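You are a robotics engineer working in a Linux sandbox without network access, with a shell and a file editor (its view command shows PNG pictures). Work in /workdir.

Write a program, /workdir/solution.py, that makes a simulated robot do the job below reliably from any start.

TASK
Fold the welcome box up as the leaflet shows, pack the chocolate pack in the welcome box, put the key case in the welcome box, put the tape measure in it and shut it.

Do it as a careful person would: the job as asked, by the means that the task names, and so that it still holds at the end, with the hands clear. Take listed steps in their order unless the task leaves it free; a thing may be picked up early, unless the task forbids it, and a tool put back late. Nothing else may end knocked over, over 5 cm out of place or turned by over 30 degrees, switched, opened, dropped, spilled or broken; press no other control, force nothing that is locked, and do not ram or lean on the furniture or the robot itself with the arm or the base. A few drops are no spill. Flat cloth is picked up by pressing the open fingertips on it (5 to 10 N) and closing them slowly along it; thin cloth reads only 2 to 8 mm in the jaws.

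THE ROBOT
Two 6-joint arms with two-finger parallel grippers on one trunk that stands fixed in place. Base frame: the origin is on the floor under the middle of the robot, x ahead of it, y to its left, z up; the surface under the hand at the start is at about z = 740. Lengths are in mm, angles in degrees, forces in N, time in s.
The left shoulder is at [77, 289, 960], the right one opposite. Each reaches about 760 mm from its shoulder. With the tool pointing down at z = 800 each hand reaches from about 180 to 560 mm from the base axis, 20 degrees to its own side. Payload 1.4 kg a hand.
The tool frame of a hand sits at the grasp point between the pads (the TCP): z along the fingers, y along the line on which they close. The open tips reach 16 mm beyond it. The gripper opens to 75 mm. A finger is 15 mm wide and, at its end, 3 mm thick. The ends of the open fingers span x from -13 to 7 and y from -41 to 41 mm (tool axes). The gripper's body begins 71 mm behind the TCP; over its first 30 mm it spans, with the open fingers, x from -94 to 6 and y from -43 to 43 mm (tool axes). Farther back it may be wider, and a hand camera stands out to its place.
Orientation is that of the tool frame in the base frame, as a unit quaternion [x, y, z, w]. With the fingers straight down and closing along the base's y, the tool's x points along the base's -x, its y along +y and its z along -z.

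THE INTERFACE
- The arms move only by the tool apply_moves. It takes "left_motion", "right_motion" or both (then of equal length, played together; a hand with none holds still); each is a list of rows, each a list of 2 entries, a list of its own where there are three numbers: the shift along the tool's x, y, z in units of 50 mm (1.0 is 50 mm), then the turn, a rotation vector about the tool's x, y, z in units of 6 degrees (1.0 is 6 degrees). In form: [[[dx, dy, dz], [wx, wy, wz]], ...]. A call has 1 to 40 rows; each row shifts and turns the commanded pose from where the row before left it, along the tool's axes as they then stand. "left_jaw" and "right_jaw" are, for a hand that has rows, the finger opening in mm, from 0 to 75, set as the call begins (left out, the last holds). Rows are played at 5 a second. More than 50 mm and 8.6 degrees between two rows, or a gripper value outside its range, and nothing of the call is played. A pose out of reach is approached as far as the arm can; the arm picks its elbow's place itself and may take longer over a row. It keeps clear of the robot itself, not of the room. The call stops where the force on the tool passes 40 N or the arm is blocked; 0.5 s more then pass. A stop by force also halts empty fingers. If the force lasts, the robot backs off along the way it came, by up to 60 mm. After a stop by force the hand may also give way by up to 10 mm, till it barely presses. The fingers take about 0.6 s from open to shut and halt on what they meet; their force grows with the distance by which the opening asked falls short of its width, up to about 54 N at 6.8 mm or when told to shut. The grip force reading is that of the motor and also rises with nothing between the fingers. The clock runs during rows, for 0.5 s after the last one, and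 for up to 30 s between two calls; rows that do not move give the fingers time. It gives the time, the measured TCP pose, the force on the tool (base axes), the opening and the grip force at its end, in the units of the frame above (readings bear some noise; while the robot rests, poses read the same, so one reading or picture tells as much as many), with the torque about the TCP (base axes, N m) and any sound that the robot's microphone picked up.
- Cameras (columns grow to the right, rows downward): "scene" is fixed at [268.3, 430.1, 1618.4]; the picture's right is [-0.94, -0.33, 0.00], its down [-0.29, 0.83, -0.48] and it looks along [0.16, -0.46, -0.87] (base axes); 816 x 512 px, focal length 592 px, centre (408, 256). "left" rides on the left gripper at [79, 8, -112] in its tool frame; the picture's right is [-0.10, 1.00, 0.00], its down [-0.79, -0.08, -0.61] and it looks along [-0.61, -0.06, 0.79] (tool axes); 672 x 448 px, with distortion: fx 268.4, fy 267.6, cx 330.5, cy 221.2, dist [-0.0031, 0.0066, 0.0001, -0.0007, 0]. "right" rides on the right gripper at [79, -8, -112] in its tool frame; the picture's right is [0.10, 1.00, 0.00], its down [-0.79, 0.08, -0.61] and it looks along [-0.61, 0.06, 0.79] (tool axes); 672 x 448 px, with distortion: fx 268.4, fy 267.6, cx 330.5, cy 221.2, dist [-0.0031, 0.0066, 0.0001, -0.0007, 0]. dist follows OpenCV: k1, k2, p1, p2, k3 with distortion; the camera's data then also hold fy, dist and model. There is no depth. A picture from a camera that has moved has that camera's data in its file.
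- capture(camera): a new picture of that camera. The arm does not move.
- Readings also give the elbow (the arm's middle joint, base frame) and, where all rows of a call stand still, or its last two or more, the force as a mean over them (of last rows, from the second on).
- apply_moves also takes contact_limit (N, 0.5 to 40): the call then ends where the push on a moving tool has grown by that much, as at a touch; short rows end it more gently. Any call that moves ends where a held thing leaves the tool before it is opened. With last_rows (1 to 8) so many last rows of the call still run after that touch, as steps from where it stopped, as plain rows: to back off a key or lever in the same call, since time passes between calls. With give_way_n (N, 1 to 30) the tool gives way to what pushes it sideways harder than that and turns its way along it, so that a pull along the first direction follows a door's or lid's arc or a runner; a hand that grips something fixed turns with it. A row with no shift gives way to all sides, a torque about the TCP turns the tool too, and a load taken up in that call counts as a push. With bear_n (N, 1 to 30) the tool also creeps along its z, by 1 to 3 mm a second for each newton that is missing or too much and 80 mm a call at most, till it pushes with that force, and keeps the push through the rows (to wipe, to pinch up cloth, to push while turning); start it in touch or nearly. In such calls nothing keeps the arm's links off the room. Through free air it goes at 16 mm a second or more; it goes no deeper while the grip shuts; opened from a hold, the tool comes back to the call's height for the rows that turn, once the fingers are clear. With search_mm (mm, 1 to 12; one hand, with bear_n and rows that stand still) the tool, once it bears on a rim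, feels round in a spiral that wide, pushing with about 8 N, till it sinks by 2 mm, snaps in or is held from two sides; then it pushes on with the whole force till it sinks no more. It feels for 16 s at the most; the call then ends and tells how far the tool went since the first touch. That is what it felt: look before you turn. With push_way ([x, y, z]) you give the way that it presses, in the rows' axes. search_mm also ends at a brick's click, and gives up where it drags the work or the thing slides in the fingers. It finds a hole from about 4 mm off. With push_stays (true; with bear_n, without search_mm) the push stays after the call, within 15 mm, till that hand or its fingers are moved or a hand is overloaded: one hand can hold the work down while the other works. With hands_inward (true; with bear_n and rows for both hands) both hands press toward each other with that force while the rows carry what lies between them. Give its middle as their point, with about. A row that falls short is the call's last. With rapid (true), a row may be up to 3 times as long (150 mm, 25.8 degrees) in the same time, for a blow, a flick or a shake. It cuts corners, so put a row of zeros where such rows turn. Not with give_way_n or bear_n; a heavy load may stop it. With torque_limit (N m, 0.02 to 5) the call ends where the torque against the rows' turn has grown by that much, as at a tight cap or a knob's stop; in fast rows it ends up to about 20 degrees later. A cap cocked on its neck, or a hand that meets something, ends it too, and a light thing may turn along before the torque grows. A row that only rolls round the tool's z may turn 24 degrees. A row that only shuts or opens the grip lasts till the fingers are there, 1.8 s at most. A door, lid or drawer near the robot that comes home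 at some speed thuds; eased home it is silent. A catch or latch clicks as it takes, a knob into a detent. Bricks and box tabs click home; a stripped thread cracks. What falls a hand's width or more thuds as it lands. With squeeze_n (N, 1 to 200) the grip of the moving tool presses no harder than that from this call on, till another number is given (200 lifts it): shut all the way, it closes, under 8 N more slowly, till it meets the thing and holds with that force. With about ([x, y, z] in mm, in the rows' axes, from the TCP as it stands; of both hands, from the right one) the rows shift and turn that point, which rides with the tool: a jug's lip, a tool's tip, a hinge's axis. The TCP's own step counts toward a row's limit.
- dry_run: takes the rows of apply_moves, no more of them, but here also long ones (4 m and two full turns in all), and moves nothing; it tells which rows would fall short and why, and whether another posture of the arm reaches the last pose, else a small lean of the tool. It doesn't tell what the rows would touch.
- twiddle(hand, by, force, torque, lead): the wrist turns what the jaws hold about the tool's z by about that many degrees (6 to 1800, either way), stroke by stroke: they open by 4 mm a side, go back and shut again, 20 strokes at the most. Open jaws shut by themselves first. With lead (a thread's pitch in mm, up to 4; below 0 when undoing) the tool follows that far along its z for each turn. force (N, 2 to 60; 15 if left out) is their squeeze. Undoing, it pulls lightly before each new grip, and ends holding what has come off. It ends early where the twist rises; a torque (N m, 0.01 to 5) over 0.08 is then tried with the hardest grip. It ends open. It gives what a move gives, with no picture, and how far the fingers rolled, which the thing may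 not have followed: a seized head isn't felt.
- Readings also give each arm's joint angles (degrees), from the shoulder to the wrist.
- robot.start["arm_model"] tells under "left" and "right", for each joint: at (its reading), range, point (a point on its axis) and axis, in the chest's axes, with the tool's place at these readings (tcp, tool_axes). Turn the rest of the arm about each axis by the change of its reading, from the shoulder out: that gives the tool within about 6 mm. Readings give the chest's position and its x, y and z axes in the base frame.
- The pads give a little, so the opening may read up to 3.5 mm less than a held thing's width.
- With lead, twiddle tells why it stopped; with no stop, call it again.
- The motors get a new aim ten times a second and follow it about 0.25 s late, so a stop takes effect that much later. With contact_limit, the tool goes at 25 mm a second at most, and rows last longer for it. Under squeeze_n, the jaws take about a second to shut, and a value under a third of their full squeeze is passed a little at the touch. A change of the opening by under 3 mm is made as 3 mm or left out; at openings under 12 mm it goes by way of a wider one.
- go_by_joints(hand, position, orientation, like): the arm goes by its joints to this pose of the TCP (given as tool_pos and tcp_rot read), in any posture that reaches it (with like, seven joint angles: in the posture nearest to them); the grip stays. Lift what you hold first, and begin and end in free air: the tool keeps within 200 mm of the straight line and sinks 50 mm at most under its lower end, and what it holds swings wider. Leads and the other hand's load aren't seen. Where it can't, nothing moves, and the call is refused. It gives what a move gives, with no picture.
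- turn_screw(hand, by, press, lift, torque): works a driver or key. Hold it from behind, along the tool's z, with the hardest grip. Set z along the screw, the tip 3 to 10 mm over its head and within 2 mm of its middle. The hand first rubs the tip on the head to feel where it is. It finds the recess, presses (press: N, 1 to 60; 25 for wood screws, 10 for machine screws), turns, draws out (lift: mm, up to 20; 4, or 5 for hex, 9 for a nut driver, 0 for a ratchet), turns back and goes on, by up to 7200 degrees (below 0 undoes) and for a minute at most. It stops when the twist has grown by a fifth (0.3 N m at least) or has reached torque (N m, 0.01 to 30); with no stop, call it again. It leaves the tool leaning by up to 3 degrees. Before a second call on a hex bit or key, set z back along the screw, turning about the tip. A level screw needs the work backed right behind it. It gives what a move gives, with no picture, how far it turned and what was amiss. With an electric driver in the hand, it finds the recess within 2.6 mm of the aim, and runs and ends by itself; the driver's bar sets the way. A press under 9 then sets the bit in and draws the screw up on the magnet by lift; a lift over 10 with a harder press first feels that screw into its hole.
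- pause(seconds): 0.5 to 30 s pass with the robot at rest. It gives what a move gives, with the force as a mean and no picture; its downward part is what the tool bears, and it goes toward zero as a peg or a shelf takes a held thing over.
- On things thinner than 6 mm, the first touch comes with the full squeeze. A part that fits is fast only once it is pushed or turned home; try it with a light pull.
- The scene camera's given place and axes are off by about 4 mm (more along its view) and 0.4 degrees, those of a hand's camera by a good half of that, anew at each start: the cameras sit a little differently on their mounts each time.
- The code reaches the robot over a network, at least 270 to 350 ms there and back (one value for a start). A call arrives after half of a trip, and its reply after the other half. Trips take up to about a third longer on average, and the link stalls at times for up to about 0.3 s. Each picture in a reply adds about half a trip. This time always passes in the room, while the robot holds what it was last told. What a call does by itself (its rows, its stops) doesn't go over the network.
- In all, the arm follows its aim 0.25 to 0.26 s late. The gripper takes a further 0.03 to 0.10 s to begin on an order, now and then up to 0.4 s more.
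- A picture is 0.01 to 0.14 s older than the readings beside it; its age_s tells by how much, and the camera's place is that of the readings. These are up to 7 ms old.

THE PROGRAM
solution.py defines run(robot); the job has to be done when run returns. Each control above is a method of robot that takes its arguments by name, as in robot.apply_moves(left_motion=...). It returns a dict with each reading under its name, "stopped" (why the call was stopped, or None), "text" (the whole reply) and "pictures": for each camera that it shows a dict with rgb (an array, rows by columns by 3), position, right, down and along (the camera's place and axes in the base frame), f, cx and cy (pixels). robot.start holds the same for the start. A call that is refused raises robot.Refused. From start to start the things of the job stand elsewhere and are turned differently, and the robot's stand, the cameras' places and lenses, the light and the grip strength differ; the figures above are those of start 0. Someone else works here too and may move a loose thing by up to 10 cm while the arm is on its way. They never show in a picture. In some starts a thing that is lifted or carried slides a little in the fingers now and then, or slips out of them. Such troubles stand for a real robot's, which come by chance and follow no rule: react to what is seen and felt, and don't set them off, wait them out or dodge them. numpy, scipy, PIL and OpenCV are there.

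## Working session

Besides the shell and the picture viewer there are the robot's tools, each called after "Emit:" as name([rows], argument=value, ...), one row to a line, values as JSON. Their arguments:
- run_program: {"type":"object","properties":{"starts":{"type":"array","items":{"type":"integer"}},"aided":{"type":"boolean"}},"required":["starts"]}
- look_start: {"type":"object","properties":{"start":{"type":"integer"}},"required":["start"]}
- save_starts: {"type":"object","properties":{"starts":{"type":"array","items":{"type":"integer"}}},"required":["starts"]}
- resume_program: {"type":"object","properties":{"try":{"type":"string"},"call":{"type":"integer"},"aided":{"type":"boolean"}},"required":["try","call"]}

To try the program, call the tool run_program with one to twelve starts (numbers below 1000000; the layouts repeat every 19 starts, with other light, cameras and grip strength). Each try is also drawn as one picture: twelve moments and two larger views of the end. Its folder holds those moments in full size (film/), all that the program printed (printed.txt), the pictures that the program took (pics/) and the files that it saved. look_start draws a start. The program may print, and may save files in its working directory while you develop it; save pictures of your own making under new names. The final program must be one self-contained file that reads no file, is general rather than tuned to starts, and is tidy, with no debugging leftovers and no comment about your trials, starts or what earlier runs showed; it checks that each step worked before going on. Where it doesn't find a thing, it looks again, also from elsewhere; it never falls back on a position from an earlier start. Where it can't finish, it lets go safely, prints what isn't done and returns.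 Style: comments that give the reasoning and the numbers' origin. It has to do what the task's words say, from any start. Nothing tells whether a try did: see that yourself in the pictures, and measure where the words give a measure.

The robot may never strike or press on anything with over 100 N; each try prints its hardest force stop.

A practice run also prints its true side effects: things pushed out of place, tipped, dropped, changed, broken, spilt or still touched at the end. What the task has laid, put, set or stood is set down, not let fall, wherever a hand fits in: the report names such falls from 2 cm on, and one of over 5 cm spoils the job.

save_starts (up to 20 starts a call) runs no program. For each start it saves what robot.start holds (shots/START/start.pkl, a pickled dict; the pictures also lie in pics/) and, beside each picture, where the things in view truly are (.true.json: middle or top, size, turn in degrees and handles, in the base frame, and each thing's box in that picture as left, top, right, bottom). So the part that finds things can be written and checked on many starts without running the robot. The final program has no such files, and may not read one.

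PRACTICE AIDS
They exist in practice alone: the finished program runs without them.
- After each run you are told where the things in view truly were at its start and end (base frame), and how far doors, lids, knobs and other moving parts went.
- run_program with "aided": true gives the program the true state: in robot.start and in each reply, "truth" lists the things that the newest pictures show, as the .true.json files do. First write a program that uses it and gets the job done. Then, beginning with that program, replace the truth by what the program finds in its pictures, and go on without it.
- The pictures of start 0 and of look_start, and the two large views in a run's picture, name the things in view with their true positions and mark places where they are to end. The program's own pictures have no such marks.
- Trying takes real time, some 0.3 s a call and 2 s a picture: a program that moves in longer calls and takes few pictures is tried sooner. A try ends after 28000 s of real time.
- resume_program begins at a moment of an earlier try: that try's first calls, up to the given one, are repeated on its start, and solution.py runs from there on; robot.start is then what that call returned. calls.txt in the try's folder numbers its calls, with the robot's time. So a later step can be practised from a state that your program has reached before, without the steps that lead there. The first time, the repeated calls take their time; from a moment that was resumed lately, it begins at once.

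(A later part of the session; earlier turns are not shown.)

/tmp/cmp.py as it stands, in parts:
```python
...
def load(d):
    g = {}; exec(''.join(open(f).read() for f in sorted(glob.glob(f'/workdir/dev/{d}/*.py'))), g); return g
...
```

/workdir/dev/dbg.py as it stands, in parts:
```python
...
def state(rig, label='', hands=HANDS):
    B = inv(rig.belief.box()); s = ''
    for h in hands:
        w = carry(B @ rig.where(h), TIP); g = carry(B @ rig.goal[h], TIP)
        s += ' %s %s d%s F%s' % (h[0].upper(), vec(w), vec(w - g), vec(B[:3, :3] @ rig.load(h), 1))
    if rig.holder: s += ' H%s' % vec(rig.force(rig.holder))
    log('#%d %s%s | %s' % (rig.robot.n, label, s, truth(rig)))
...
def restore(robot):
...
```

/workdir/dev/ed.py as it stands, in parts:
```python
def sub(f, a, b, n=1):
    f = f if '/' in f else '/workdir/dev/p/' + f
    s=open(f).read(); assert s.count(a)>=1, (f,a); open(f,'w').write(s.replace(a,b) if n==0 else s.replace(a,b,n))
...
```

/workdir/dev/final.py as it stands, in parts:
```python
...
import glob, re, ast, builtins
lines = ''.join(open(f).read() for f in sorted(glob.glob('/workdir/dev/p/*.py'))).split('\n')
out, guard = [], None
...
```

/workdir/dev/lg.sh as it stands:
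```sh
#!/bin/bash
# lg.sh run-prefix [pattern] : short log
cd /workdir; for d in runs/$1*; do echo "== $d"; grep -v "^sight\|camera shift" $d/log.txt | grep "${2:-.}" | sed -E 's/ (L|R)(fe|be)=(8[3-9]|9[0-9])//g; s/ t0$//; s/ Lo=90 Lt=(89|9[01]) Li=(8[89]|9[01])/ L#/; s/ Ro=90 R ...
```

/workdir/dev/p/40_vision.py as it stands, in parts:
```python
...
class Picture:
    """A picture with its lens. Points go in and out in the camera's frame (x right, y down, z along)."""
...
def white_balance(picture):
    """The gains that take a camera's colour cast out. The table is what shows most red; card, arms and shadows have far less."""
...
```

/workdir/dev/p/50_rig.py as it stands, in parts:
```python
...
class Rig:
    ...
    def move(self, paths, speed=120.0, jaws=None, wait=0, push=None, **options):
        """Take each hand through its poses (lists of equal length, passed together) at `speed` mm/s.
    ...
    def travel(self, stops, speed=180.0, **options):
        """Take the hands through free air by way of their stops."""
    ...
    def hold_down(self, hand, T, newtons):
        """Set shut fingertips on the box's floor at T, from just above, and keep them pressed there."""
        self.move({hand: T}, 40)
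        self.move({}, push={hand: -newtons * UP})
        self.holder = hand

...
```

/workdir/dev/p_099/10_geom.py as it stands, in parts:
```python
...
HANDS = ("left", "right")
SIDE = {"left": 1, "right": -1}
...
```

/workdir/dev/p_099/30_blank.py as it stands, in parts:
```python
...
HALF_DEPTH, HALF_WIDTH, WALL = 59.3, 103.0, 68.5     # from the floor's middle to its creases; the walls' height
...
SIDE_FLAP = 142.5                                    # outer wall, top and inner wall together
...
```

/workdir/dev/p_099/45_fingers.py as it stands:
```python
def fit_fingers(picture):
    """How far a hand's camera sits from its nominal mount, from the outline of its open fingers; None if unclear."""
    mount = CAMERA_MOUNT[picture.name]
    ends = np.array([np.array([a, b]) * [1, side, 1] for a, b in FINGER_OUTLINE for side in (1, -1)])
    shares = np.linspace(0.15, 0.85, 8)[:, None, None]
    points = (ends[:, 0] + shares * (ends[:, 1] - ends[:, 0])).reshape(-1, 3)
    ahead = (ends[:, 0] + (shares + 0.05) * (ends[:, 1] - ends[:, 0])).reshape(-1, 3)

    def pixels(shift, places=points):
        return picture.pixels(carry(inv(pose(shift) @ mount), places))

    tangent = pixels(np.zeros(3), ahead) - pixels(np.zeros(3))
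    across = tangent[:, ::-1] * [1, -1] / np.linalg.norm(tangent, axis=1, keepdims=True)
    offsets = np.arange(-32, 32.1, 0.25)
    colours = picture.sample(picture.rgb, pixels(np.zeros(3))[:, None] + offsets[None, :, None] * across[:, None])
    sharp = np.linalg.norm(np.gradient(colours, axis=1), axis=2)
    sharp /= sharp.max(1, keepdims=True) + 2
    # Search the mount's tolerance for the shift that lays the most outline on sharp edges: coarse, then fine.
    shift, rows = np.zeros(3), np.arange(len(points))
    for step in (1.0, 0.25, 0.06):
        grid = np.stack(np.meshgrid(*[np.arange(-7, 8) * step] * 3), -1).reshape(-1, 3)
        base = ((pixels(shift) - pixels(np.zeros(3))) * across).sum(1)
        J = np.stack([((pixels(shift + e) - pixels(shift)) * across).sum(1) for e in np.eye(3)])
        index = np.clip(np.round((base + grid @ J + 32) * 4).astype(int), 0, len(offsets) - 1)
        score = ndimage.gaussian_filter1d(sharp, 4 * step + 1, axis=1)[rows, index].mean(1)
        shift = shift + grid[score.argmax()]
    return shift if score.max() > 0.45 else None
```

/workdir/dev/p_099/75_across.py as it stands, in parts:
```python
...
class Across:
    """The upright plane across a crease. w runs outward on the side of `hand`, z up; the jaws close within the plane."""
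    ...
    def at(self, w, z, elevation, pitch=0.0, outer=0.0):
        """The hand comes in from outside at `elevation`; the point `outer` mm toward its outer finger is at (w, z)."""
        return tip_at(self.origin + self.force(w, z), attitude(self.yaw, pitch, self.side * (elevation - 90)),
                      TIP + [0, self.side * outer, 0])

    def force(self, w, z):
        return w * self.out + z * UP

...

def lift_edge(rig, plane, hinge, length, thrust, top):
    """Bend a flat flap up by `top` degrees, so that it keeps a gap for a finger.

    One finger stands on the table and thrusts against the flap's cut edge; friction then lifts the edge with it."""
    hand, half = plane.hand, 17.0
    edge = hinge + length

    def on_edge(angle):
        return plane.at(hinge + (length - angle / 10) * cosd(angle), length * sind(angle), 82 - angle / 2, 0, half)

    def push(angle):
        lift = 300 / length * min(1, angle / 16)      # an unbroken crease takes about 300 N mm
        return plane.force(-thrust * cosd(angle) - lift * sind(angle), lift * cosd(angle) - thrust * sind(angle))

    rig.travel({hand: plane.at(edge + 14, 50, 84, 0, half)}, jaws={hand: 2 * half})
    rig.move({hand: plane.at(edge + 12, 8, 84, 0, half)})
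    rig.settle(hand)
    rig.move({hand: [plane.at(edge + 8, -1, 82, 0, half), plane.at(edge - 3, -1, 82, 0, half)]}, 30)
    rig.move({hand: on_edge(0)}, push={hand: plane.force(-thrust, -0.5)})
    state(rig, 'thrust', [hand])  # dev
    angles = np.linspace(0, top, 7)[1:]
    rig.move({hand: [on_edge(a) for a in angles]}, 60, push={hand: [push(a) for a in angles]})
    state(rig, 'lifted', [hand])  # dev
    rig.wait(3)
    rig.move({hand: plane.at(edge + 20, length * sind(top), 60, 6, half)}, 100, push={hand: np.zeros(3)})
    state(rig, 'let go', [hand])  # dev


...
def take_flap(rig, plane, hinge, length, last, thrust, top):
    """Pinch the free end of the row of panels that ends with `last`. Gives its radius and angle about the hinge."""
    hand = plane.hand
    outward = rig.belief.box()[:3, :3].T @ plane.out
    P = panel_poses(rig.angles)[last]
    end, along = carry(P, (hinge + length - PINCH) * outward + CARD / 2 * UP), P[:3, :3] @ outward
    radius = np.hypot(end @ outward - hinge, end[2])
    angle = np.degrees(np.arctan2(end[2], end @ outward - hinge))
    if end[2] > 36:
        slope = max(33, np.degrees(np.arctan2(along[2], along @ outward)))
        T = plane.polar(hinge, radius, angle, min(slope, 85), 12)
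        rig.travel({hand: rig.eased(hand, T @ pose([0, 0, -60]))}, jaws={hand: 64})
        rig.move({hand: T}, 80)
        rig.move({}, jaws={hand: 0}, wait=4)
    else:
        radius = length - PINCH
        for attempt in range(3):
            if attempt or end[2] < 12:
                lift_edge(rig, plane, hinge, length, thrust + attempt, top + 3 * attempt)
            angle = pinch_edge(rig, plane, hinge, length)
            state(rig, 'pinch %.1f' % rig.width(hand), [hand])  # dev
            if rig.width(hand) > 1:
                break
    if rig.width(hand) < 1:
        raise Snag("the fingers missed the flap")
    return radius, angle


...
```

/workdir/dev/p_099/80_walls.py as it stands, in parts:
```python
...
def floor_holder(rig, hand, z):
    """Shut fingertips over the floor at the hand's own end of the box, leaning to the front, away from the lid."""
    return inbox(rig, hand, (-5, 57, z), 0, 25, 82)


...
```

```bash
cd /workdir; python3 dev/final.py >/dev/null; head -24 runs/104_start1026/log.txt | cut -c1-150; dev/lg.sh 104 "thrust\|lifted\|let go\|under\|pinch\|hold \|STOP\|SNAG\|gauge\|seen" 190
```

```text
blank [382. -48. -24.] 0.8060440937570478
sight scene 251 [-16.5   2.8  -5.    0.1   0.8   0.8]
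left camera shift [ 2.9 -0.6 -1.7]
sight left 216 [14.6  6.5  0.8  5.2  0.2 -2.9]
sight left 164 [-3.   1.4  2.3  0.2 -0.3 -0.1]
sight left 197 [ 1.3 -3.5  0.4 -0.6 -0.5 -0.4]
sight left 178 [ 0.6 -1.6  1.3  0.3  0.   0.4]
sight left 162 [-0.7 -0.3 -0.7  0.2  0.1  0.1]
sight left 143 [-0.8  0.3 -0.9 -0.2 -0.3 -0.1]
sight left 196 [-0.4  1.   0.9 -0.2  0.1  0.3]
sight left 183 [-0.8  0.8  2.3 -0.  -0.1  0.1]
right camera shift [-0.4 -1.2 -1.1]
sight right 191 [13.5 -9.3 -4.5  0.1 -2.2  0.2]
sight right 192 [-0.6  2.2  0.1  0.2  0.2 -0.1]
sight right 105 [-0.3  1.4  0.6  0.2  0.2  0.2]
sight right 137 [ 1.  -0.5  0.6  0.3 -0.  -0.4]
sight right 151 [ 0.2  0.   0.2  0.1 -0.1 -0. ]
sight right 173 [-0.1  0.5 -0.4 -0.  -0.   0.2]
sight right 98 [-0.5 -0.1  0.3 -0.2 -0.2 -0.1]
sight right 175 [-0.1  0.3  0.8  0.3  0.1  0. ]
gauge [-10.5   1.6   0.8]
   #39 left chocolate pack fit 0.93 at (388,-330,160) err (-4,6,2)
   #39 left key case fit 0.89 at (325,264,46) err (-1,3,1)
   #40 scene chocolate pack fit 0.95 at (391,-335,160) err (-1,1,1)
== runs/104_start1026
gauge [-10.5   1.6   0.8]
   #50 STOP row 11 (right hand): the held thing left the tool [-0.2, -1.2, -0.4] [1.9, 0.0, -0.2]
SNAG stopped in row 11 (right hand): the held thing left the tool
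#112 seen 2v q0.98 err (-0.4,-0.0,0.0)  |  box 406,-2 y-87
#122 thrust R (285,-1,3) d(-3,-1,1) F(-7.4,-0.1,0.0) H(1,2,17) |  box 406,-2 y-87
#123 lifted R (252,-2,125) d(-4,-2,-0) F(-6.5,0.5,-1.7) H(2,2,17) | B=11 lid=22 tuck=7 box 406,-2 y-87
#125 let go R (310,0,128) d(1,0,1) F(0.2,0.3,0.8) H(2,-1,17) |  box 406,-2 y-87
#127 under R (273,1,36) d(2,1,-1) F(-0.7,-0.2,-0.0) H(3,-2,17) | lid=8 box 406,-2 y-87
#128 pinch 2.2 R (273,2,42) d(-7,2,8) F(1.3,-0.4,-2.0) H(2,-2,17) | lid=12 tuck=18 box 406,-2 y-87
#144 seen 2v q0.99 err (0.1,1.3,0.3)  | F=1 B=84 lid=-4 tuck=-2 Lbe=-10 Rbe=-10 box 405,-4 y-87
#153 let go L (-116,-26,3) d(-2,-2,-1) F(1.1,-0.2,-0.4) R (121,-1,268) d(0,-1,-0) F(0.2,-0.1,1.1) | F=1 B=82 lid=-4 tuck=-2 box 406,-7,745 y-87 t3
#156 hold L (-117,-26,2) d(-3,-2,-2) F(1.2,-0.0,0.1) R (18,-27,-1) d(2,-3,-2) F(0.3,-0.1,-20.8) H(0,0,24) | F=8 B=82 lid=-4 Lbe=-8 Rbe=-8 box 406,-7 y-87
#166 seen 2v q0.98 err (0.5,1.1,-0.1) Lfe+4 | F=85 B=82 lid=-4 tuck=-2 Lfe=-6 Lbe=-8 Rfe=-6 Rbe=-8 box 406,-8 y-87
#169 pinch 2.5 L (-64,29,47) d(-1,-1,-2) F(-0.1,-0.5,-0.5) | F=85 B=81 lid=-4 tuck=-2 Lfe=-6 Lbe=-8 Rfe=-6 box 407,-4 y-87
#175 seen 2v q0.96 err (-0.1,0.7,0.1)  | tuck=-2 Lfe=-6 Rfe=-6 Rbe=-8 box 409,-1 y-18
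#178 pinch 2.5 L (-63,31,48) d(0,1,-2) F(-0.8,0.0,1.8) | F=85 B=79 lid=-4 Lfe=-6 Lbe=-8 Rfe=-6 box 408,0 y-18
#184 seen 2v q0.98 err (-0.6,0.9,-0.6)  | Lfe=-6 Rfe=-6 Rbe=-8 box 414,-3 y0
#206 seen 4v q0.96 err (-0.4,-0.1,-0.2)  | F=77 lid=-4 tuck=-2 Rfe=-6 Rbe=-8 box 414,-4 y0
#229 seen 4v q0.93 err (0.0,0.4,-0.6)  | lid=-4 tuck=-2 box 414,-2 y0
#233 pinch 2.5 2.2 L (-72,55,50) d(-2,3,-0) F(1.0,-2.5,-3.5) R (91,-111,108) d(-3,1,-1) F(0.4,0.1,-0.6) | F=77 B=68 lid=-1 Rw=23 box 412,0 y-1
#242 seen 2v q0.97 err (0.1,1.2,-0.5) Lt+4 | Rw=10 box 413,1 y0
#252 thrust L (-3,224,3) d(1,-4,0) F(-0.1,-6.0,0.8) H(-1,-4,19) | F=86 B=85 box 413,1 y0
#253 lifted L (-3,211,55) d(1,-9,6) F(0.1,-6.0,-2.7) H(0,-4,20) | F=86 B=85 Lo=5 Lt=19 Li=15 box 413,1 y0
#255 let go L (-6,254,52) d(-2,3,-0) F(0.7,-1.8,-2.7) H(-1,-1,20) | F=85 B=85 lid=-2 Lt=5 Li=-1 Rw=10 box 413,1 y0
#257 under L (-3,218,37) d(1,5,0) F(0.8,-3.0,-1.6) H(0,0,20) | F=85 B=85 Lo=4 Lt=8 Li=2 box 413,1 y0
#258 pinch 1.9 L (-4,221,35) d(0,2,1) F(0.8,-1.6,-1.2) H(0,0,18) | F=85 B=85 Lo=5 Lt=16 Li=11 box 413,2 y0
   #278 STOP row 2 (left hand): the held thing left the tool [0.6, -0.9, 0.3] [0.3, 0.1, 0.9]
   #279 STOP row 1 (left hand): the held thing left the tool [-0.4, -0.3, 0.1] [0.4, 0.5, -0.4]
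#294 seen 2v q0.96 err (-0.3,1.2,0.2) Rt+3 | L# Rw=10 box 415,0 y-2
#306 seen 2v q0.95 err (0.2,1.5,0.1) Rt+3 | L# Rw=10 box 415,0 y-2
#317 thrust R (-3,-227,3) d(1,2,0) F(0.1,6.8,-1.2) H(2,2,16) | F=88 B=88 L# box 415,0 y-2
#318 lifted R (-4,-211,55) d(0,10,6) F(0.3,5.6,-1.1) H(2,2,18) | F=88 B=88 L# Ro=1 Rt=23 Ri=18 box 415,0 y-2
#320 let go R (-4,-251,53) d(0,0,0) F(-0.0,0.2,-0.3) H(1,0,16) | F=88 B=88 L# Rt=8 Ri=6 box 415,1 y-2
#322 under R (-2,-215,36) d(2,-2,-0) F(-0.1,0.7,0.1) H(1,0,15) | F=88 B=88 L# Ro=2 Rt=10 Ri=6 box 415,1 y-2
#323 pinch 2.2 R (-2,-219,34) d(2,0,0) F(-0.7,0.2,-0.4) H(1,-2,16) | F=88 B=88 L# Ro=5 Rt=15 Ri=12 box 415,0 y-2
   #339 STOP row 2 (right hand): the held thing left the tool [0.7, -0.9, 0.3] [0.4, -0.4, -0.3]
   #341 STOP row 2 (right hand): the held thing left the tool [0.6, 0.1, 0.4] [0.3, 0.5, 0.2]
#359 seen 2v q0.96 err (-0.4,0.3,-0.1)  | L# R# Rw=10 box 419,1 y0
#379 seen 2v q0.95 err (-0.3,-0.6,-0.3)  | lid=-19 tuck=-1 Lo=90 Lt=90 R# Rw=10 box 419,1 y0
#399 seen 2v q0.94 err (-0.2,0.4,-0.0)  | lid=-19 tuck=-1 Lo=90 Lt=90 R# Rw=10 box 419,1 y0
#416 seen 2v q0.95 err (-0.2,0.5,-0.0)  | lid=-19 tuck=-1 Lo=90 Lt=90 R# Rw=10 box 419,1 y0
#420 pinch 2.2 2.2 L (68,110,112) d(-4,-2,-1) F(0.5,-0.1,-1.2) R (68,-111,113) d(0,0,-1) F(-0.2,0.6,-1.7) | lid=-19 L# Lw=23 R# Rw=24 box 419,0 y0 t1
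#434 seen 2v q0.95 err (-0.4,0.9,-0.0)  | tuck=-1 L# Lw=55 R# Rw=56 box 420,0 y0
#448 seen 2v q0.96 err (-1.0,0.9,-0.0)  | tuck=1 L# Lw=94 R# Rw=94 box 421,0 y0
#451 pinch 2.2 2.5 L (54,60,213) d(1,0,-4) F(-0.4,0.3,0.5) R (-61,-54,48) d(-2,-2,-3) F(-0.2,0.6,-1.1) | F=90 B=90 lid=1 tuck=1 Lw=93 R# Rw=94 box 419,0 y0
#459 seen 2v q0.96 err (0.3,0.5,0.3)  | tuck=55 L# Lw=93 R# Rw=94 box 421,-1 y-1
#478 seen 2v q0.98 err (1.0,1.0,0.1)  | L# Lw=93 R# Rw=94 box 418,1 y-4
== runs/104_start139
gauge [-0.7  1.1 -0.2]
#98 seen 2v q0.98 err (-0.3,1.3,0.5)  |  box 397,-1 y-87
#109 thrust R (285,1,4) d(-3,1,1) F(-7.3,-0.1,0.3) H(0,3,18) |  box 397,-1 y-87
#110 lifted R (251,-1,125) d(-5,-1,-0) F(-6.3,0.1,-1.6) H(-1,4,20) | B=11 lid=23 tuck=7 box 397,-1 y-87
#112 let go R (310,0,126) d(0,0,-1) F(0.4,0.2,1.0) H(0,2,20) |  box 397,-1 y-87
#114 under R (271,1,35) d(0,1,-2) F(0.6,0.1,0.6) H(0,0,19) | lid=8 box 397,-1 y-87
#115 pinch 2.1 R (272,1,41) d(-8,1,7) F(2.1,-1.0,-1.1) H(0,0,19) | lid=11 tuck=18 box 397,-1 y-87
#131 seen 2v q0.98 err (0.0,1.8,0.9)  | F=1 B=85 lid=-7 tuck=-2 Lbe=-13 Rbe=-13 box 398,-5 y-87
#140 let go L (-114,-26,5) d(0,-2,1) F(-0.3,0.0,0.1) R (128,1,266) d(0,1,-1) F(0.1,-0.2,0.8) | F=1 B=83 lid=-8 tuck=-2 box 398,-12,745 y-87 t3
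#143 hold L (-115,-26,3) d(-1,-2,-1) F(-0.5,-0.4,0.5) R (17,-27,0) d(1,-3,-1) F(0.0,-0.0,-22.4) H(-1,-1,23) | F=7 B=83 lid=-8 Lbe=-10 Rbe=-10 box 399,-13 y-87
#153 seen 2v q0.98 err (-0.7,1.1,0.5) Lfe+3 | F=84 B=83 lid=-8 tuck=-2 Lfe=-1 Lbe=-10 Rfe=-1 Rbe=-10 box 399,-13 y-87
#156 pinch 2.6 L (-63,29,47) d(1,-1,-3) F(-0.5,0.1,1.3) | F=84 B=82 lid=-8 tuck=-2 Lfe=-1 Lbe=-10 Rfe=-1 box 399,-11 y-87
#162 seen 2v q0.95 err (-0.5,-0.1,0.7)  | tuck=-2 Lfe=-1 Rfe=-1 Rbe=-10 box 397,-1 y-18
#165 pinch 2.6 L (-64,30,47) d(0,0,-2) F(-0.4,0.3,1.4) | F=84 B=81 lid=-8 Lfe=-1 Lbe=-10 Rfe=-1 box 395,0 y-18
#171 seen 2v q0.98 err (-0.7,1.9,0.4)  | Lfe=-1 Rfe=-1 Rbe=-10 box 404,-1 y0
#193 seen 4v q0.94 err (-0.6,0.2,0.6)  | F=77 lid=-7 tuck=-2 Rfe=-1 Rbe=-10 box 404,-1 y0
#216 seen 4v q0.92 err (-1.3,0.3,0.2)  | lid=-7 tuck=-2 box 405,0 y0
#220 pinch 2.6 2.1 L (-72,51,47) d(-2,-1,-3) F(-1.0,2.4,2.3) R (92,-112,110) d(-3,1,1) F(0.2,0.4,-1.3) | F=77 B=68 lid=-3 tuck=-2 Rw=23 box 400,-1 y0
#229 seen 2v q0.93 err (-0.2,1.6,-0.1)  | Rw=10 box 398,4 y-1
#238 thrust L (-5,224,2) d(-1,-5,-1) F(0.7,-5.5,3.4) H(-1,-4,20) | F=85 B=84 box 398,4 y-1
#239 lifted L (-5,208,55) d(-1,-13,6) F(0.5,-4.3,0.8) H(0,-3,20) | F=85 B=84 Lo=2 Lt=24 Li=17 box 398,4 y-1
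#241 let go L (-5,249,51) d(-1,-2,-2) F(0.1,1.3,2.4) H(-1,-1,21) | F=85 B=84 lid=-5 Lt=9 Li=4 Rw=10 box 398,4 y-1
#243 under L (-3,212,36) d(1,-1,-1) F(-0.7,1.2,1.3) H(0,-1,20) | F=85 B=84 Lo=2 Lt=11 Li=6 box 398,4 y-1
#244 pinch 2.1 L (-3,216,34) d(1,-3,0) F(-0.9,2.0,1.0) H(0,0,20) | F=85 B=84 Lo=6 Lt=16 Li=11 box 398,5 y-1
   #260 STOP row 2 (left hand): the held thing left the tool [0.1, -0.1, 0.0] [-0.6, 0.2, 0.0]
   #263 STOP row 2 (left hand): the held thing left the tool [-0.1, 0.1, 0.1] [-0.2, -0.1, -0.2]
#280 seen 2v q0.96 err (-0.7,1.5,-0.0) Rt+4 | L# Rw=10 box 401,3 y-2
#292 seen 2v q0.96 err (-0.3,1.6,-0.1) Rt+5 | L# Rw=10 box 401,3 y-2
#302 thrust R (-4,-226,3) d(0,3,0) F(0.4,6.3,1.3) H(0,3,19) | F=88 B=88 L# box 401,3 y-2
#303 lifted R (-5,-211,54) d(-1,10,5) F(0.4,5.3,-0.4) H(0,2,16) | F=88 B=88 L# Ro=1 Rt=22 Ri=18 box 401,3 y-2
#305 let go R (-6,-249,53) d(-2,2,0) F(-0.1,-0.9,1.2) H(1,0,19) | F=88 B=88 L# Rt=8 Ri=6 box 401,3 y-2
#307 under R (-3,-213,36) d(1,-1,-0) F(-0.1,0.2,-0.0) H(0,0,18) | F=88 B=88 L# Ro=2 Rt=9 Ri=7 box 401,3 y-2
#308 pinch 2.1 R (-3,-217,35) d(1,2,1) F(-1.0,-1.5,0.3) H(0,0,18) | F=88 B=88 L# Ro=7 Rt=14 Ri=12 box 401,3 y-2
   #324 STOP row 2 (left hand): the force on the tool passed its limit at 40 N [0.7, 0.2, 0.0] [0.4, -0.6, -0.2]
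   #329 STOP row 4 (right hand): the held thing left the tool [-0.2, 0.1, -0.5] [-0.1, 0.2, -0.4]
#344 seen 2v q0.95 err (-0.2,1.0,-0.3)  | L# R# Rw=10 box 405,6 y-1
#362 seen 2v q0.93 err (-0.8,-0.4,-0.3)  | lid=-19 tuck=-1 L# R# Rw=10 box 406,6 y-1
#380 seen 2v q0.94 err (-0.9,0.6,-0.1)  | lid=-19 tuck=-1 L# R# Rw=10 box 406,6 y-1
#401 seen 2v q0.94 err (-0.8,0.8,-0.1)  | lid=-19 tuck=-1 Lo=90 Lt=90 R# Rw=10 box 406,6 y-1
#405 pinch 2.1 2.1 L (69,109,114) d(-2,-3,0) F(0.4,-0.1,-1.8) R (69,-111,114) d(1,0,0) F(0.3,0.8,-1.6) | lid=-17 L# Lw=23 R# Rw=24 box 404,3,744 y-1 t2
#419 seen 2v q0.95 err (-0.9,0.8,0.5)  | tuck=-1 L# Lw=56 R# Rw=55 box 406,5 y-2
#433 seen 2v q0.96 err (-0.4,1.4,-0.0)  | tuck=1 L# Lw=94 R# Rw=95 box 406,6 y-1
#436 pinch 2.1 2.6 L (54,60,213) d(0,0,-3) F(-0.4,0.5,1.0) R (-61,-52,49) d(-2,0,-2) F(-0.1,0.0,-0.5) | F=90 B=91 lid=1 tuck=1 Lt=90 Lw=93 R# Rw=95 box 405,6 y-2
#444 seen 2v q0.97 err (-0.1,1.0,0.3)  | tuck=56 L# Lw=93 R# Rw=95 box 406,6 y-2
   #447 STOP row 2 (left hand): the held thing left the tool [-1.7, 0.8, 3.0] [0.4, -0.2, 0.4]
#466 seen 2v q0.93 err (0.4,2.0,0.7)  | F=89 lid=92 tuck=88 L# Lw=93 R# box 409,7 y-5
```

```bash
cd /workdir; dev/lg.sh 098 "thrust\|lifted" 100; dev/lg.sh 097 "thrust\|lifted" 100 | head -60
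```

```text
== runs/098_start19
#140 thrust R (285,0,4) d(-2,0,1) F(-7.5,0.0,-0.2) H(1,2,16) |  box 405,-4 y-87
#141 lifted R (252,0,125) d(-4,0,-0) F(-6.8,0.0,-2.7) H(1,1,18) | B=11 lid=23 tuck=7 box 405,-4 y-87
#270 thrust L (-6,222,3) d(-2,-7,0) F(0.2,-5.4,2.3) H(0,-4,19) | F=85 B=85 Lo=1 box 411,4 y-3
#271 lifted L (-5,204,55) d(-1,-16,6) F(0.3,-3.9,-0.3) H(-2,-2,20) | F=85 B=85 Lo=11 Lt=16 Li=14 box
#334 thrust R (-4,-227,3) d(0,1,0) F(0.6,6.5,1.4) H(1,2,17) | F=88 B=88 L# box 416,3 y-4
#335 lifted R (-5,-210,56) d(-1,11,7) F(0.5,5.2,-0.4) H(2,2,16) | F=88 B=88 L# Rt=23 Ri=21 box 416,3
== runs/098_start20
#81 thrust L (285,1,4) d(-2,1,2) F(-7.5,0.1,-0.1) H(-1,-5,20) |  box 405,-1 y87
#82 lifted L (251,2,125) d(-5,2,-0) F(-5.9,-0.3,-0.3) H(-1,-4,19) | B=11 lid=23 tuck=7 box 405,-1 y8
#210 thrust L (-4,226,3) d(0,-2,0) F(-0.1,-6.5,-0.9) H(0,-4,19) | F=86 B=85 box 401,9 y0
#211 lifted L (-6,209,56) d(-2,-11,7) F(-0.1,-5.3,-1.8) H(-1,-3,20) | F=86 B=85 Lo=1 Lt=23 Li=20 box
#275 thrust R (-2,-225,2) d(2,4,-0) F(0.0,6.1,0.7) H(2,4,17) | F=88 B=88 L# box 404,7 y-1
#276 lifted R (-2,-210,57) d(2,11,8) F(0.4,5.4,-1.3) H(0,4,19) | F=88 B=88 L# Ro=3 Rt=22 Ri=16 box 4
== runs/098_start22
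#93 thrust R (284,-1,2) d(-4,-1,-0) F(-7.2,0.2,0.1) H(-3,6,21) |  box 426,3 y-86
#94 lifted R (250,-2,125) d(-6,-2,-0) F(-6.4,0.0,-2.3) H(-1,6,22) | B=11 lid=23 tuck=7 box 426,3 y-8
#220 thrust L (-4,225,2) d(0,-4,-0) F(0.5,-6.2,0.3) H(0,-5,20) | F=86 B=85 box 392,2 y0
#221 lifted L (-5,210,54) d(-1,-11,5) F(0.4,-4.9,0.2) H(-1,-4,18) | F=86 B=85 Lo=1 Lt=21 Li=19 box 3
#287 thrust R (-5,-225,1) d(-1,4,-1) F(0.5,6.0,2.1) H(-2,6,22) | F=88 B=88 L# box 397,1 y-1
#288 lifted R (-5,-208,56) d(-1,13,7) F(0.6,4.8,-0.7) H(-2,6,21) | F=88 B=88 L# Ro=1 Rt=24 Ri=19 box
== runs/098_start23
#81 thrust L (285,-2,4) d(-2,-2,1) F(-7.5,-0.2,-0.2) H(0,-3,18) |  box 390,5 y87
#82 lifted L (251,-1,126) d(-4,-1,0) F(-5.7,-0.7,0.2) H(-1,-3,20) | B=11 lid=23 tuck=7 box 390,5 y87
#212 thrust L (-4,226,2) d(0,-3,-0) F(0.3,-6.4,-0.6) H(1,-2,18) | F=85 B=86 box 392,4 y-1
#213 lifted L (-4,204,56) d(0,-16,7) F(0.2,-4.2,-1.5) H(0,-3,18) | F=85 B=86 Lo=14 Lt=14 Li=13 box 3
#222 thrust L (-4,225,3) d(0,-4,0) F(0.3,-7.3,-0.3) H(0,-2,17) | F=85 B=86 box 392,3 y-1
#223 lifted L (-4,201,65) d(0,-17,8) F(0.3,-4.8,-1.4) H(1,-2,16) | F=85 B=86 Lo=1 Lt=26 Li=26 box 39
#290 thrust R (-3,-226,3) d(1,3,0) F(0.2,6.2,1.1) H(-2,5,22) | F=88 B=88 L# box 397,1 y-1
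#291 lifted R (-4,-212,55) d(0,9,6) F(0.4,5.4,-0.1) H(-1,4,21) | F=88 B=88 L# Ro=2 Rt=21 Ri=16 box 3
== runs/098_start25
#115 thrust R (284,0,3) d(-4,0,1) F(-7.0,0.1,0.8) H(-1,3,20) |  box 394,0 y-86
#116 lifted R (249,-1,126) d(-7,-1,1) F(-5.5,0.5,-0.3) H(0,4,20) | B=12 lid=22 tuck=7 box 394,0 y-86
#242 thrust L (-2,225,3) d(2,-4,1) F(0.4,-6.2,-0.0) H(1,-3,16) | F=86 B=86 box 400,2 y-1
#243 lifted L (-2,209,56) d(2,-12,7) F(0.3,-5.3,-1.7) H(0,-4,20) | F=86 B=86 Lo=2 Lt=24 Li=17 box 40
#307 thrust R (-1,-225,2) d(3,3,0) F(0.0,6.2,0.7) H(0,4,18) | F=88 B=88 L# box 404,0 y-3
#308 lifted R (-2,-211,55) d(2,10,6) F(0.3,5.5,-0.8) H(1,3,18) | F=88 B=88 L# Ro=3 Rt=21 Ri=15 box 4
== runs/098_start26
#108 thrust R (284,-2,2) d(-4,-2,-0) F(-7.1,0.2,1.1) H(-1,4,19) |  box 404,-3 y-85
#109 lifted R (249,-2,126) d(-6,-2,0) F(-5.7,0.5,-0.1) H(1,3,19) | B=11 lid=23 tuck=7 box 404,-3 y-8
#235 thrust L (-3,225,2) d(1,-4,-0) F(0.7,-6.0,1.7) H(1,-2,18) | F=87 B=84 box 413,2 y0
#236 lifted L (-3,207,56) d(1,-13,7) F(0.8,-4.7,-0.4) H(2,-2,17) | F=87 B=84 Lo=6 Lt=21 Li=15 box 41
#302 thrust R (-2,-225,2) d(2,4,-0) F(0.3,6.0,1.4) H(-1,4,20) | F=88 B=88 Lo=90 Lt=87 Li=93 box 418,
#303 lifted R (-3,-211,53) d(1,9,4) F(0.2,5.2,0.4) H(0,4,18) | F=88 B=88 Lo=90 Lt=87 Li=93 Ro=3 Rt=2
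== runs/098_start30
#83 thrust L (285,1,3) d(-3,1,1) F(-7.3,-0.0,0.4) H(-2,-6,20) |  box 401,-2 y86
#84 lifted L (250,2,125) d(-5,2,0) F(-6.5,-0.0,-2.5) H(0,-5,21) | B=11 lid=23 tuck=7 box 401,-2 y86
#210 thrust L (-4,225,2) d(0,-4,-0) F(0.4,-5.7,4.0) H(0,-4,21) | F=86 B=85 box 403,-1 y0
#211 lifted L (-5,210,53) d(-1,-10,4) F(0.6,-4.8,1.5) H(-1,-4,20) | F=86 B=85 Lo=1 Lt=21 Li=18 box 4
#277 thrust R (-3,-224,3) d(1,4,0) F(0.3,6.1,0.5) H(0,2,18) | F=88 B=88 L# box 409,-4 y-1
#278 lifted R (-4,-210,54) d(0,11,5) F(0.2,5.1,-0.3) H(0,3,18) | F=88 B=88 L# Ro=1 Rt=23 Ri=17 box 4
== runs/098_start34
#97 thrust R (285,-1,3) d(-3,-1,1) F(-7.4,0.1,-0.2) H(1,4,18) |  box 400,-7 y-87
#98 lifted R (251,-1,127) d(-5,-1,2) F(-6.4,0.3,-2.1) H(0,2,18) | B=11 lid=23 tuck=7 box 400,-7 y-87
#223 thrust L (-6,225,2) d(-2,-4,-0) F(0.8,-5.9,2.1) H(-1,-3,21) | F=86 B=85 box 407,3 y-2
#224 lifted L (-5,205,58) d(-1,-16,9) F(0.7,-4.5,-1.6) H(-2,-4,21) | F=86 B=85 Lo=9 Lt=20 Li=14 box 
#291 thrust R (-2,-226,3) d(2,2,0) F(0.0,6.7,-0.9) H(0,2,17) | F=88 B=88 Lo=90 Lt=88 Li=92 box 412,-
#292 lifted R (-3,-210,56) d(1,11,7) F(0.5,5.2,-0.5) H(1,3,17) | F=88 B=88 Lo=90 Lt=88 Li=92 Ro=1 Rt
== runs/097_start4
#210 thrust L (-5,225,3) d(-1,-3,0) F(1.0,-5.9,2.8) H(1,-2,17) | F=84 B=86 box 396,9 y0
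#211 lifted L (-5,208,53) d(-1,-13,4) F(0.1,-4.7,-0.9) H(1,-1,16) | F=84 B=86 Lo=7 Lt=19 Li=16 box 3
```

```bash
cd /workdir; grep -n "^CARD\|^TIP\|^SIDE_FLAP\|^HALF_WIDTH\|^TABLE" -r dev/p; cat > solution.py <<'E'
import numpy as np, cv2
from scipy.spatial.transform import Rotation
def run(robot):
    r = robot.start
    def show(l): print(l, r['left_tool_pos'], r['left_force'], [(t['name'][12:], t['now']) for t in r.get('truth') or [] if 'left inner' in t['name'] or 'left outer' in t['name']])
    show('start')
    for c in ('left', 'scene'):
        cv2.imwrite(f'p_{c}.png', robot.capture(camera=c)['pictures'][c]['rgb'][..., ::-1])
    R = Rotation.from_quat(r['left_tcp_rot']).as_matrix()
    def go(v): 
        return robot.apply_moves(left_motion=[[(R.T @ np.array(v) / 50).tolist(), [0, 0, 0]], [[0, 0, 0], [0, 0, 0]]])
    for k in range(8):
        r = go([0, 0, -2.0]); show(f'down {2*k+2}')
    cv2.imwrite('q_left.png', robot.capture(camera='left')['pictures']['left']['rgb'][..., ::-1])
E
```

```text
dev/p/30_blank.py:47:SIDE_FLAP = 142.5                                    # outer wall, top and inner wall together
dev/p/40_vision.py:12:TABLE_COLOUR = np.array([165.0, 150, 125])
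dev/p/10_geom.py:11:TABLE = 740.0   # height of the table; the calibration ties both arms to this plane
dev/p/10_geom.py:12:CARD = 2.7      # thickness of the card
dev/p/10_geom.py:13:TIP = np.array([-0.5, 0.0, 15.5])   # the middle of the shut fingertips' end, in the tool frame
```

Emit:
resume_program(try="103_start1026", call=293, aided=true)

```text
start 1026: the program ran to its end; ended at 655 s after 11 calls; force stops 0; side effects: welcome box is still touched; welcome box left inner is still touched; picture: runs/105_start1026/film.png
truly, at the start (base frame, mm): welcome box middle [377.0, -37.0, 741.0], turned -113.0 degrees; chocolate pack middle [398.0, -338.0, 748.0], turned -22.0 degrees; welcome box inside top [381.0, -38.0, 743.0], turned -113.0 degrees; key case middle [340.0, 260.0, 748.0], turned -136.0 degrees; tape measure middle [578.0, 116.0, 748.0], turned 88.0 degrees; welcome box left front ear middle [341.0, 116.0, 741.0], turned to -0.0 degrees (shut 90.0, open 0.0); welcome box left wall top middle [445.0, 125.0, 741.0], turned to 0.0 degrees (shut 90.0, open 0.0); welcome box left inner wall middle [460.0, 160.0, 741.0], turned to 0.0 degrees (shut 90.0, open 0.0); welcome box left outer wall middle [431.0, 90.0, 741.0], turned to -0.0 degrees (shut 90.0, open 0.0); welcome box right outer wall middle [324.0, -164.0, 741.0], turned to -0.0 degrees (shut 90.0, open 0.0); welcome box right front ear middle [243.0, -117.0, 741.0], turned to -0.0 degrees (shut 90.0, open 0.0); welcome box right wall top middle [309.0, -199.0, 741.0], turned to 0.0 degrees (shut 90.0, open 0.0); welcome box right inner wall middle [294.0, -233.0, 741.0], turned to 0.0 degrees (shut 90.0, open 0.0); welcome box right back ear middle [413.0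, -189.0, 741.0], turned to 0.0 degrees (shut 90.0, open 0.0); welcome box front wall middle [291.0, 0.0, 741.0], turned to 0.0 degrees (shut 90.0, open 0.0); welcome box left back ear middle [511.0, 44.0, 741.0], turned to 0.0 degrees (shut 90.0, open 0.0)
truly, at the end (base frame, mm): welcome box middle [413.0, 1.0, 741.0], turned -91.0 degrees; chocolate pack middle [399.0, -447.0, 748.0], turned 5.0 degrees; key case middle [324.0, 350.0, 748.0], turned 163.0 degrees; tape measure middle [525.0, 286.0, 748.0], turned 58.0 degrees; welcome box left inner wall middle [416.0, 214.0, 741.0], turned to 0.1 degrees (shut 90.0, open 0.0); welcome box left wall top middle [416.0, 177.0, 742.0], turned to -0.1 degrees (shut 90.0, open 0.0); welcome box right front ear middle [376.0, -98.0, 777.0], turned to 90.9 degrees (shut 90.0, open 0.0); welcome box left outer wall middle [415.0, 139.0, 742.0], turned to 0.0 degrees (shut 90.0, open 0.0); welcome box right back ear middle [447.0, -101.0, 777.0], turned to 86.3 degrees (shut 90.0, open 0.0); welcome box front wall middle [351.0, 2.0, 776.0], turned to 85.1 degrees (shut 90.0, open 0.0); welcome box right outer wall middle [411.0, -137.0, 742.0], turned to 0.0 degrees (shut 90.0, open 0.0); welcome box back wall middle [475.0, 0.0, 776.0], turned to 85.3 degrees (shut 90.0, open 0.0); welcome box left back ear middle [450.0, 102.0, 777.0], turned to 87.0 degrees (shut 90.0, open 0.0); welcome box left front ear middle [379.0, 102.0, 777.0], turned to 88.6 degrees (shut 90.0, open 0.0); welcome box right wall top middle [410.0, -175.0, 742.0], turned to 0.1 degrees (shut 90.0, open 0.0); welcome box right lid wing middle [479.0, -117.0, 868.0], turned to 10.2 degrees (shut 90.0, open 0.0)
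truly, parts that move: welcome box left front ear turns from 90 (shut) to 0 (open) degrees: -0 at the start, -15.8 to 149.6 on the way, 88.6 at the end; welcome box left wall top turns from 90 (shut) to 0 (open) degrees: 0 at the start, -0.4 to 0.2 on the way, -0.1 at the end; welcome box left inner wall turns from 90 (shut) to 0 (open) degrees: 0 at the start, -0.2 to 0.1 on the way, 0.1 at the end; welcome box left outer wall turns from 90 (shut) to 0 (open) degrees: -0 at the start, -0 to 0.6 on the way, 0 at the end; welcome box right outer wall turns from 90 (shut) to 0 (open) degrees: -0 at the start, -0 to 0.1 on the way, 0 at the end; welcome box right front ear turns from 90 (shut) to 0 (open) degrees: -0 at the start, -15.8 to 153.2 on the way, 90.9 at the end; welcome box right wall top turns from 90 (shut) to 0 (open) degrees: 0 at the start, 0 to 0.1 on the way, 0.1 at the end; welcome box right inner wall turns from 90 (shut) to 0 (open) degrees: 0 at the start, 0 to 0 on the way, -0 at the end
start [415.8, 197.0, 765.3] [1.0, -0.6, -0.4] [('left inner wall', -0.0), ('left outer wall', 0.1)]
down 2 [416.1, 197.3, 764.8] [0.0, 0.2, 0.4] [('left inner wall', -0.0), ('left outer wall', 0.1)]
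down 4 [416.8, 197.2, 764.5] [0.4, 0.2, -0.4] [('left inner wall', -0.0), ('left outer wall', 0.1)]
down 6 [417.6, 197.3, 763.5] [-1.3, -0.3, 0.2] [('left inner wall', -0.0), ('left outer wall', 0.1)]
down 8 [418.2, 196.9, 762.6] [0.1, 0.6, 0.3] [('left inner wall', 0.1), ('left outer wall', 0.0)]
down 10 [418.2, 196.7, 762.4] [0.8, 0.5, 1.1] [('left inner wall', 0.1), ('left outer wall', 0.0)]
down 12 [418.4, 196.8, 761.8] [0.4, 0.7, 1.9] [('left inner wall', 0.1), ('left outer wall', 0.0)]
down 14 [418.4, 196.8, 761.6] [-0.1, 0.3, 3.6] [('left inner wall', 0.1), ('left outer wall', 0.0)]
down 16 [418.4, 196.8, 761.3] [-0.9, 0.2, 4.3] [('left inner wall', 0.1), ('left outer wall', 0.0)]
```

```bash
cd /workdir; python3 dev/final.py > /dev/null; python3 - <<'E'
import cv2, numpy as np
a=cv2.imread('runs/105_start1026/p_left.png'); b=cv2.imread('runs/105_start1026/q_left.png')
f=lambda x: cv2.resize(np.clip(x[100:330,190:480].astype(float)*2.0,0,255).astype(np.uint8),None,fx=2.3,fy=2.3,interpolation=cv2.INTER_CUBIC)
cv2.imwrite('/tmp/pq.png',np.hstack([f(a),f(b)]))
E
```

```text
(no output)
```

View /tmp/pq.png

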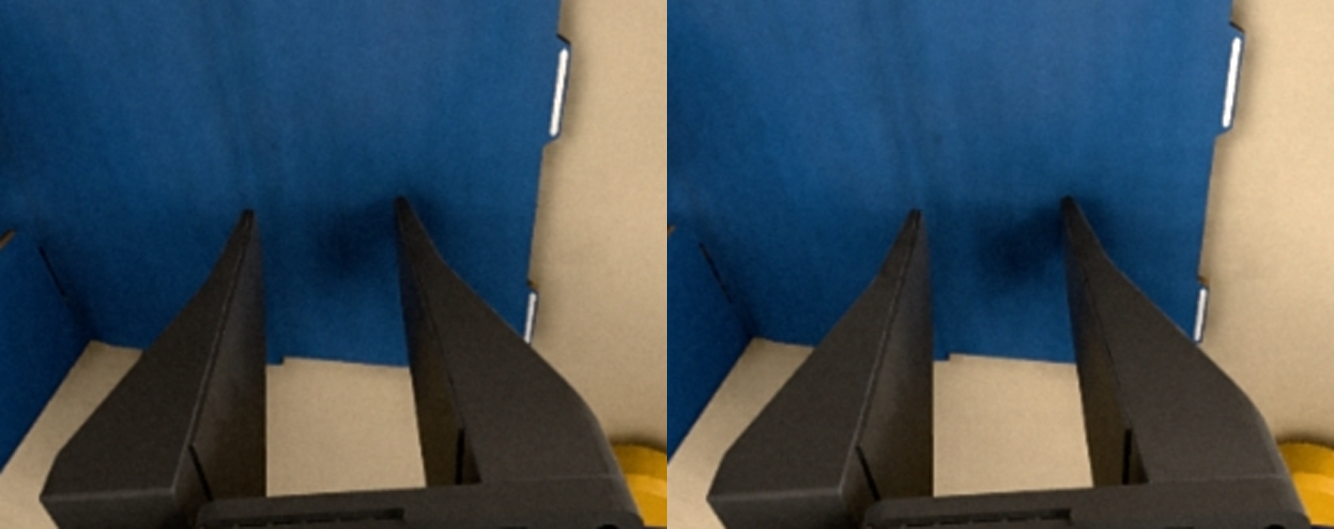

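```bash
cd /workdir; cat > /tmp/t2.py <<'E'
import glob, json, os, sys, pickle
os.chdir('/tmp')
src=''.join(open(f).read() for f in sorted(glob.glob('/workdir/dev/p/*.py'))).replace('return shift if score.max() > 0.45 else None','return shift, score.max()')
g = {}; exec(src, g); globals().update(g)
np.set_printoptions(precision=2, suppress=True, linewidth=200)
def data(f):
    d = json.load(open(f[:-4] + '.json')); d['rgb'] = cv2.imread(f)[..., ::-1]; return d
for R in sys.argv[1:]:
  for c in ('left','right'):
    bal=white_balance(Picture(c, data(f'/workdir/runs/{R}/pics/000_{c}.png')))
    for f in sorted(glob.glob(f'/workdir/runs/{R}/pics/*_{c}.png'))[:22]:
        s,q=fit_fingers(Picture(c,data(f),bal))
        if q>0.38: print(R,f[-13:],s,round(q,2))
E
python3 /tmp/t2.py 103_start1026 104_start1026
```

```text
103_start1026 /000_left.png [ 2.75 -0.62 -1.63] 0.7
103_start1026 /007_left.png [ 2.69 -0.69 -1.26] 0.56
103_start1026 /052_left.png [ 3.13 -0.62 -2.26] 0.69
103_start1026 /077_left.png [ 3.19 -0.62 -2.13] 0.77
103_start1026 /092_left.png [ 3.07 -0.56 -1.89] 0.67
103_start1026 /094_left.png [ 3.19 -0.62 -2.13] 0.75
103_start1026 /112_left.png [ 3.31 -0.56 -2.31] 0.7
103_start1026 /125_left.png [ 2.68 -0.69 -1.3 ] 0.62
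103_start1026 /165_left.png [ 2.93 -0.69 -1.93] 0.56
103_start1026 /190_left.png [ 2.87 -0.69 -2.11] 0.57
103_start1026 /200_left.png [ 2.87 -0.63 -1.55] 0.59
103_start1026 /210_left.png [ 2.68 -0.69 -1.3 ] 0.6
103_start1026 /232_left.png [ 2.68 -0.69 -1.3 ] 0.59
103_start1026 /235_left.png [ 2.5  -0.69 -0.94] 0.59
103_start1026 000_right.png [-0.5  -1.13 -0.88] 0.78
103_start1026 029_right.png [-0.38 -1.25 -1.12] 0.69
103_start1026 055_right.png [-0.31 -1.25 -1.25] 0.8
103_start1026 074_right.png [-0.31 -1.25 -1.25] 0.81
103_start1026 126_right.png [ 0.24 -1.31 -2.17] 0.66
103_start1026 166_right.png [-0.88 -1.    0.32] 0.59
103_start1026 191_right.png [-0.37 -1.25 -1.14] 0.65
103_start1026 201_right.png [-0.38 -1.25 -1.12] 0.69
103_start1026 211_right.png [-0.37 -1.25 -1.14] 0.65
103_start1026 233_right.png [-0.31 -1.25 -1.25] 0.66
103_start1026 236_right.png [-0.38 -1.25 -1.11] 0.7
103_start1026 258_right.png [-0.31 -1.25 -1.2 ] 0.65
103_start1026 261_right.png [-0.38 -1.25 -1.11] 0.72
103_start1026 275_right.png [-0.43 -1.19 -1.01] 0.63
103_start1026 328_right.png [-0.25 -1.25 -1.  ] 0.68
104_start1026 /000_left.png [ 2.75 -0.62 -1.63] 0.7
104_start1026 /007_left.png [ 2.87 -0.63 -1.68] 0.55
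104_start1026 /052_left.png [ 3.13 -0.62 -2.26] 0.7
104_start1026 /076_left.png [ 3.19 -0.62 -2.13] 0.75
104_start1026 /094_left.png [ 3.13 -0.62 -2.33] 0.67
104_start1026 /096_left.png [ 3.07 -0.56 -1.89] 0.7
104_start1026 /099_left.png [ 3.07 -0.68 -1.89] 0.76
104_start1026 /117_left.png [ 3.31 -0.56 -2.31] 0.68
104_start1026 /120_left.png [ 3.32 -0.56 -2.58] 0.69
104_start1026 /135_left.png [ 2.87 -0.69 -2.11] 0.61
104_start1026 /173_left.png [ 2.81 -0.63 -1.45] 0.6
104_start1026 /198_left.png [ 2.75 -0.63 -1.63] 0.59
104_start1026 /208_left.png [ 2.68 -0.69 -1.3 ] 0.62
104_start1026 /218_left.png [ 2.68 -0.69 -1.3 ] 0.59
104_start1026 000_right.png [-0.5  -1.13 -0.88] 0.78
104_start1026 029_right.png [-0.38 -1.25 -1.12] 0.69
104_start1026 055_right.png [-0.31 -1.25 -1.25] 0.8
104_start1026 136_right.png [-0.43 -1.19 -1.01] 0.65
104_start1026 174_right.png [-0.63 -1.06 -0.67] 0.58
104_start1026 199_right.png [-0.38 -1.25 -1.11] 0.62
104_start1026 209_right.png [-0.44 -1.19 -1.  ] 0.66
104_start1026 219_right.png [-0.37 -1.25 -1.14] 0.65
104_start1026 241_right.png [-0.37 -1.25 -1.14] 0.66
104_start1026 244_right.png [-0.38 -1.25 -1.11] 0.72
104_start1026 266_right.png [-0.31 -1.25 -1.2 ] 0.65
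104_start1026 269_right.png [-0.31 -1.25 -1.25] 0.72
104_start1026 283_right.png [-0.43 -1.19 -1.01] 0.62
104_start1026 338_right.png [ 0.   -1.25 -2.05] 0.64
```

```bash
cd /workdir/dev; cat > /tmp/e.py <<'E'
from ed import *
f='75_across.py'
sub(f, 'def lift_edge(rig, plane, hinge, length, thrust, top):', 'def lift_edge(rig, plane, hinge, length, thrust, top, press):')
sub(f, '''    One finger stands on the table and thrusts against the flap's cut edge; friction then lifts the edge with it."""''',
 '''    One finger thrusts against the flap's cut edge; friction then lifts the edge with it. The card is no thicker than the
    doubt in the finger's height, so the finger comes in pressed on the table with `press` newtons."""''')
sub(f, '''    rig.move({hand: [plane.at(edge + 8, -1, 82, 0, half), plane.at(edge - 3, -1, 82, 0, half)]}, 30)
    rig.move({hand: on_edge(0)}, push={hand: plane.force(-thrust, -0.5)})
''', '''    rig.move({hand: plane.at(edge + 10, -1, 82, 0, half)}, 30, push={hand: plane.force(0, -press)})
    state(rig, 'down', [hand])  # dev
    rig.move({hand: on_edge(0)}, 30, push={hand: plane.force(-thrust, -press)})
    state(rig, 'slid', [hand])  # dev
    rig.move({}, push={hand: plane.force(-thrust, -0.5)})
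''')
sub(f, 'thrust + attempt, top + 3 * attempt)', 'thrust + attempt, top + 3 * attempt, 3 + attempt)')
E
PYTHONPATH=. python3 /tmp/e.py; cd ..; ls runs/104_start1026/ck_*; cat dev/stub.py > /tmp/x.py; cat >> /tmp/x.py <<'E'
def run(robot):
    rig = restore(robot); hand, other = 'left', 'right'
    rig.travel({other: floor_holder(rig, other, 110)}, jaws={other: 0})
    rig.move({other: floor_holder(rig, other, 15)}, 140)
    rig.hold_down(other, floor_holder(rig, other, 5), 18)
    plane = Across(rig, hand, (0, SIDE[hand]), -4)
    rig.belief.mean[8] -= 4
    _state = state
    def st(rig, label='', hands=HANDS):
        rig.robot.capture(camera='scene'); _state(rig, label, hands)
    globals()['state'] = st
    take_flap(rig, plane, HALF_WIDTH, SIDE_FLAP, hand + " inner", 7, 18)
    print(open('log.txt').read())
E
dev/build.sh /tmp/x.py runs/104_start1026/ck_242.pkl
```

```text
runs/104_start1026/ck_042.pkl
runs/104_start1026/ck_058.pkl
runs/104_start1026/ck_075.pkl
runs/104_start1026/ck_098.pkl
runs/104_start1026/ck_112.pkl
runs/104_start1026/ck_144.pkl
runs/104_start1026/ck_166.pkl
runs/104_start1026/ck_175.pkl
runs/104_start1026/ck_184.pkl
runs/104_start1026/ck_207.pkl
runs/104_start1026/ck_230.pkl
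runs/104_start1026/ck_242.pkl
runs/104_start1026/ck_294.pkl
runs/104_start1026/ck_306.pkl
runs/104_start1026/ck_359.pkl
runs/104_start1026/ck_380.pkl
runs/104_start1026/ck_400.pkl
runs/104_start1026/ck_417.pkl
runs/104_start1026/ck_434.pkl
runs/104_start1026/ck_448.pkl
runs/104_start1026/ck_459.pkl
```

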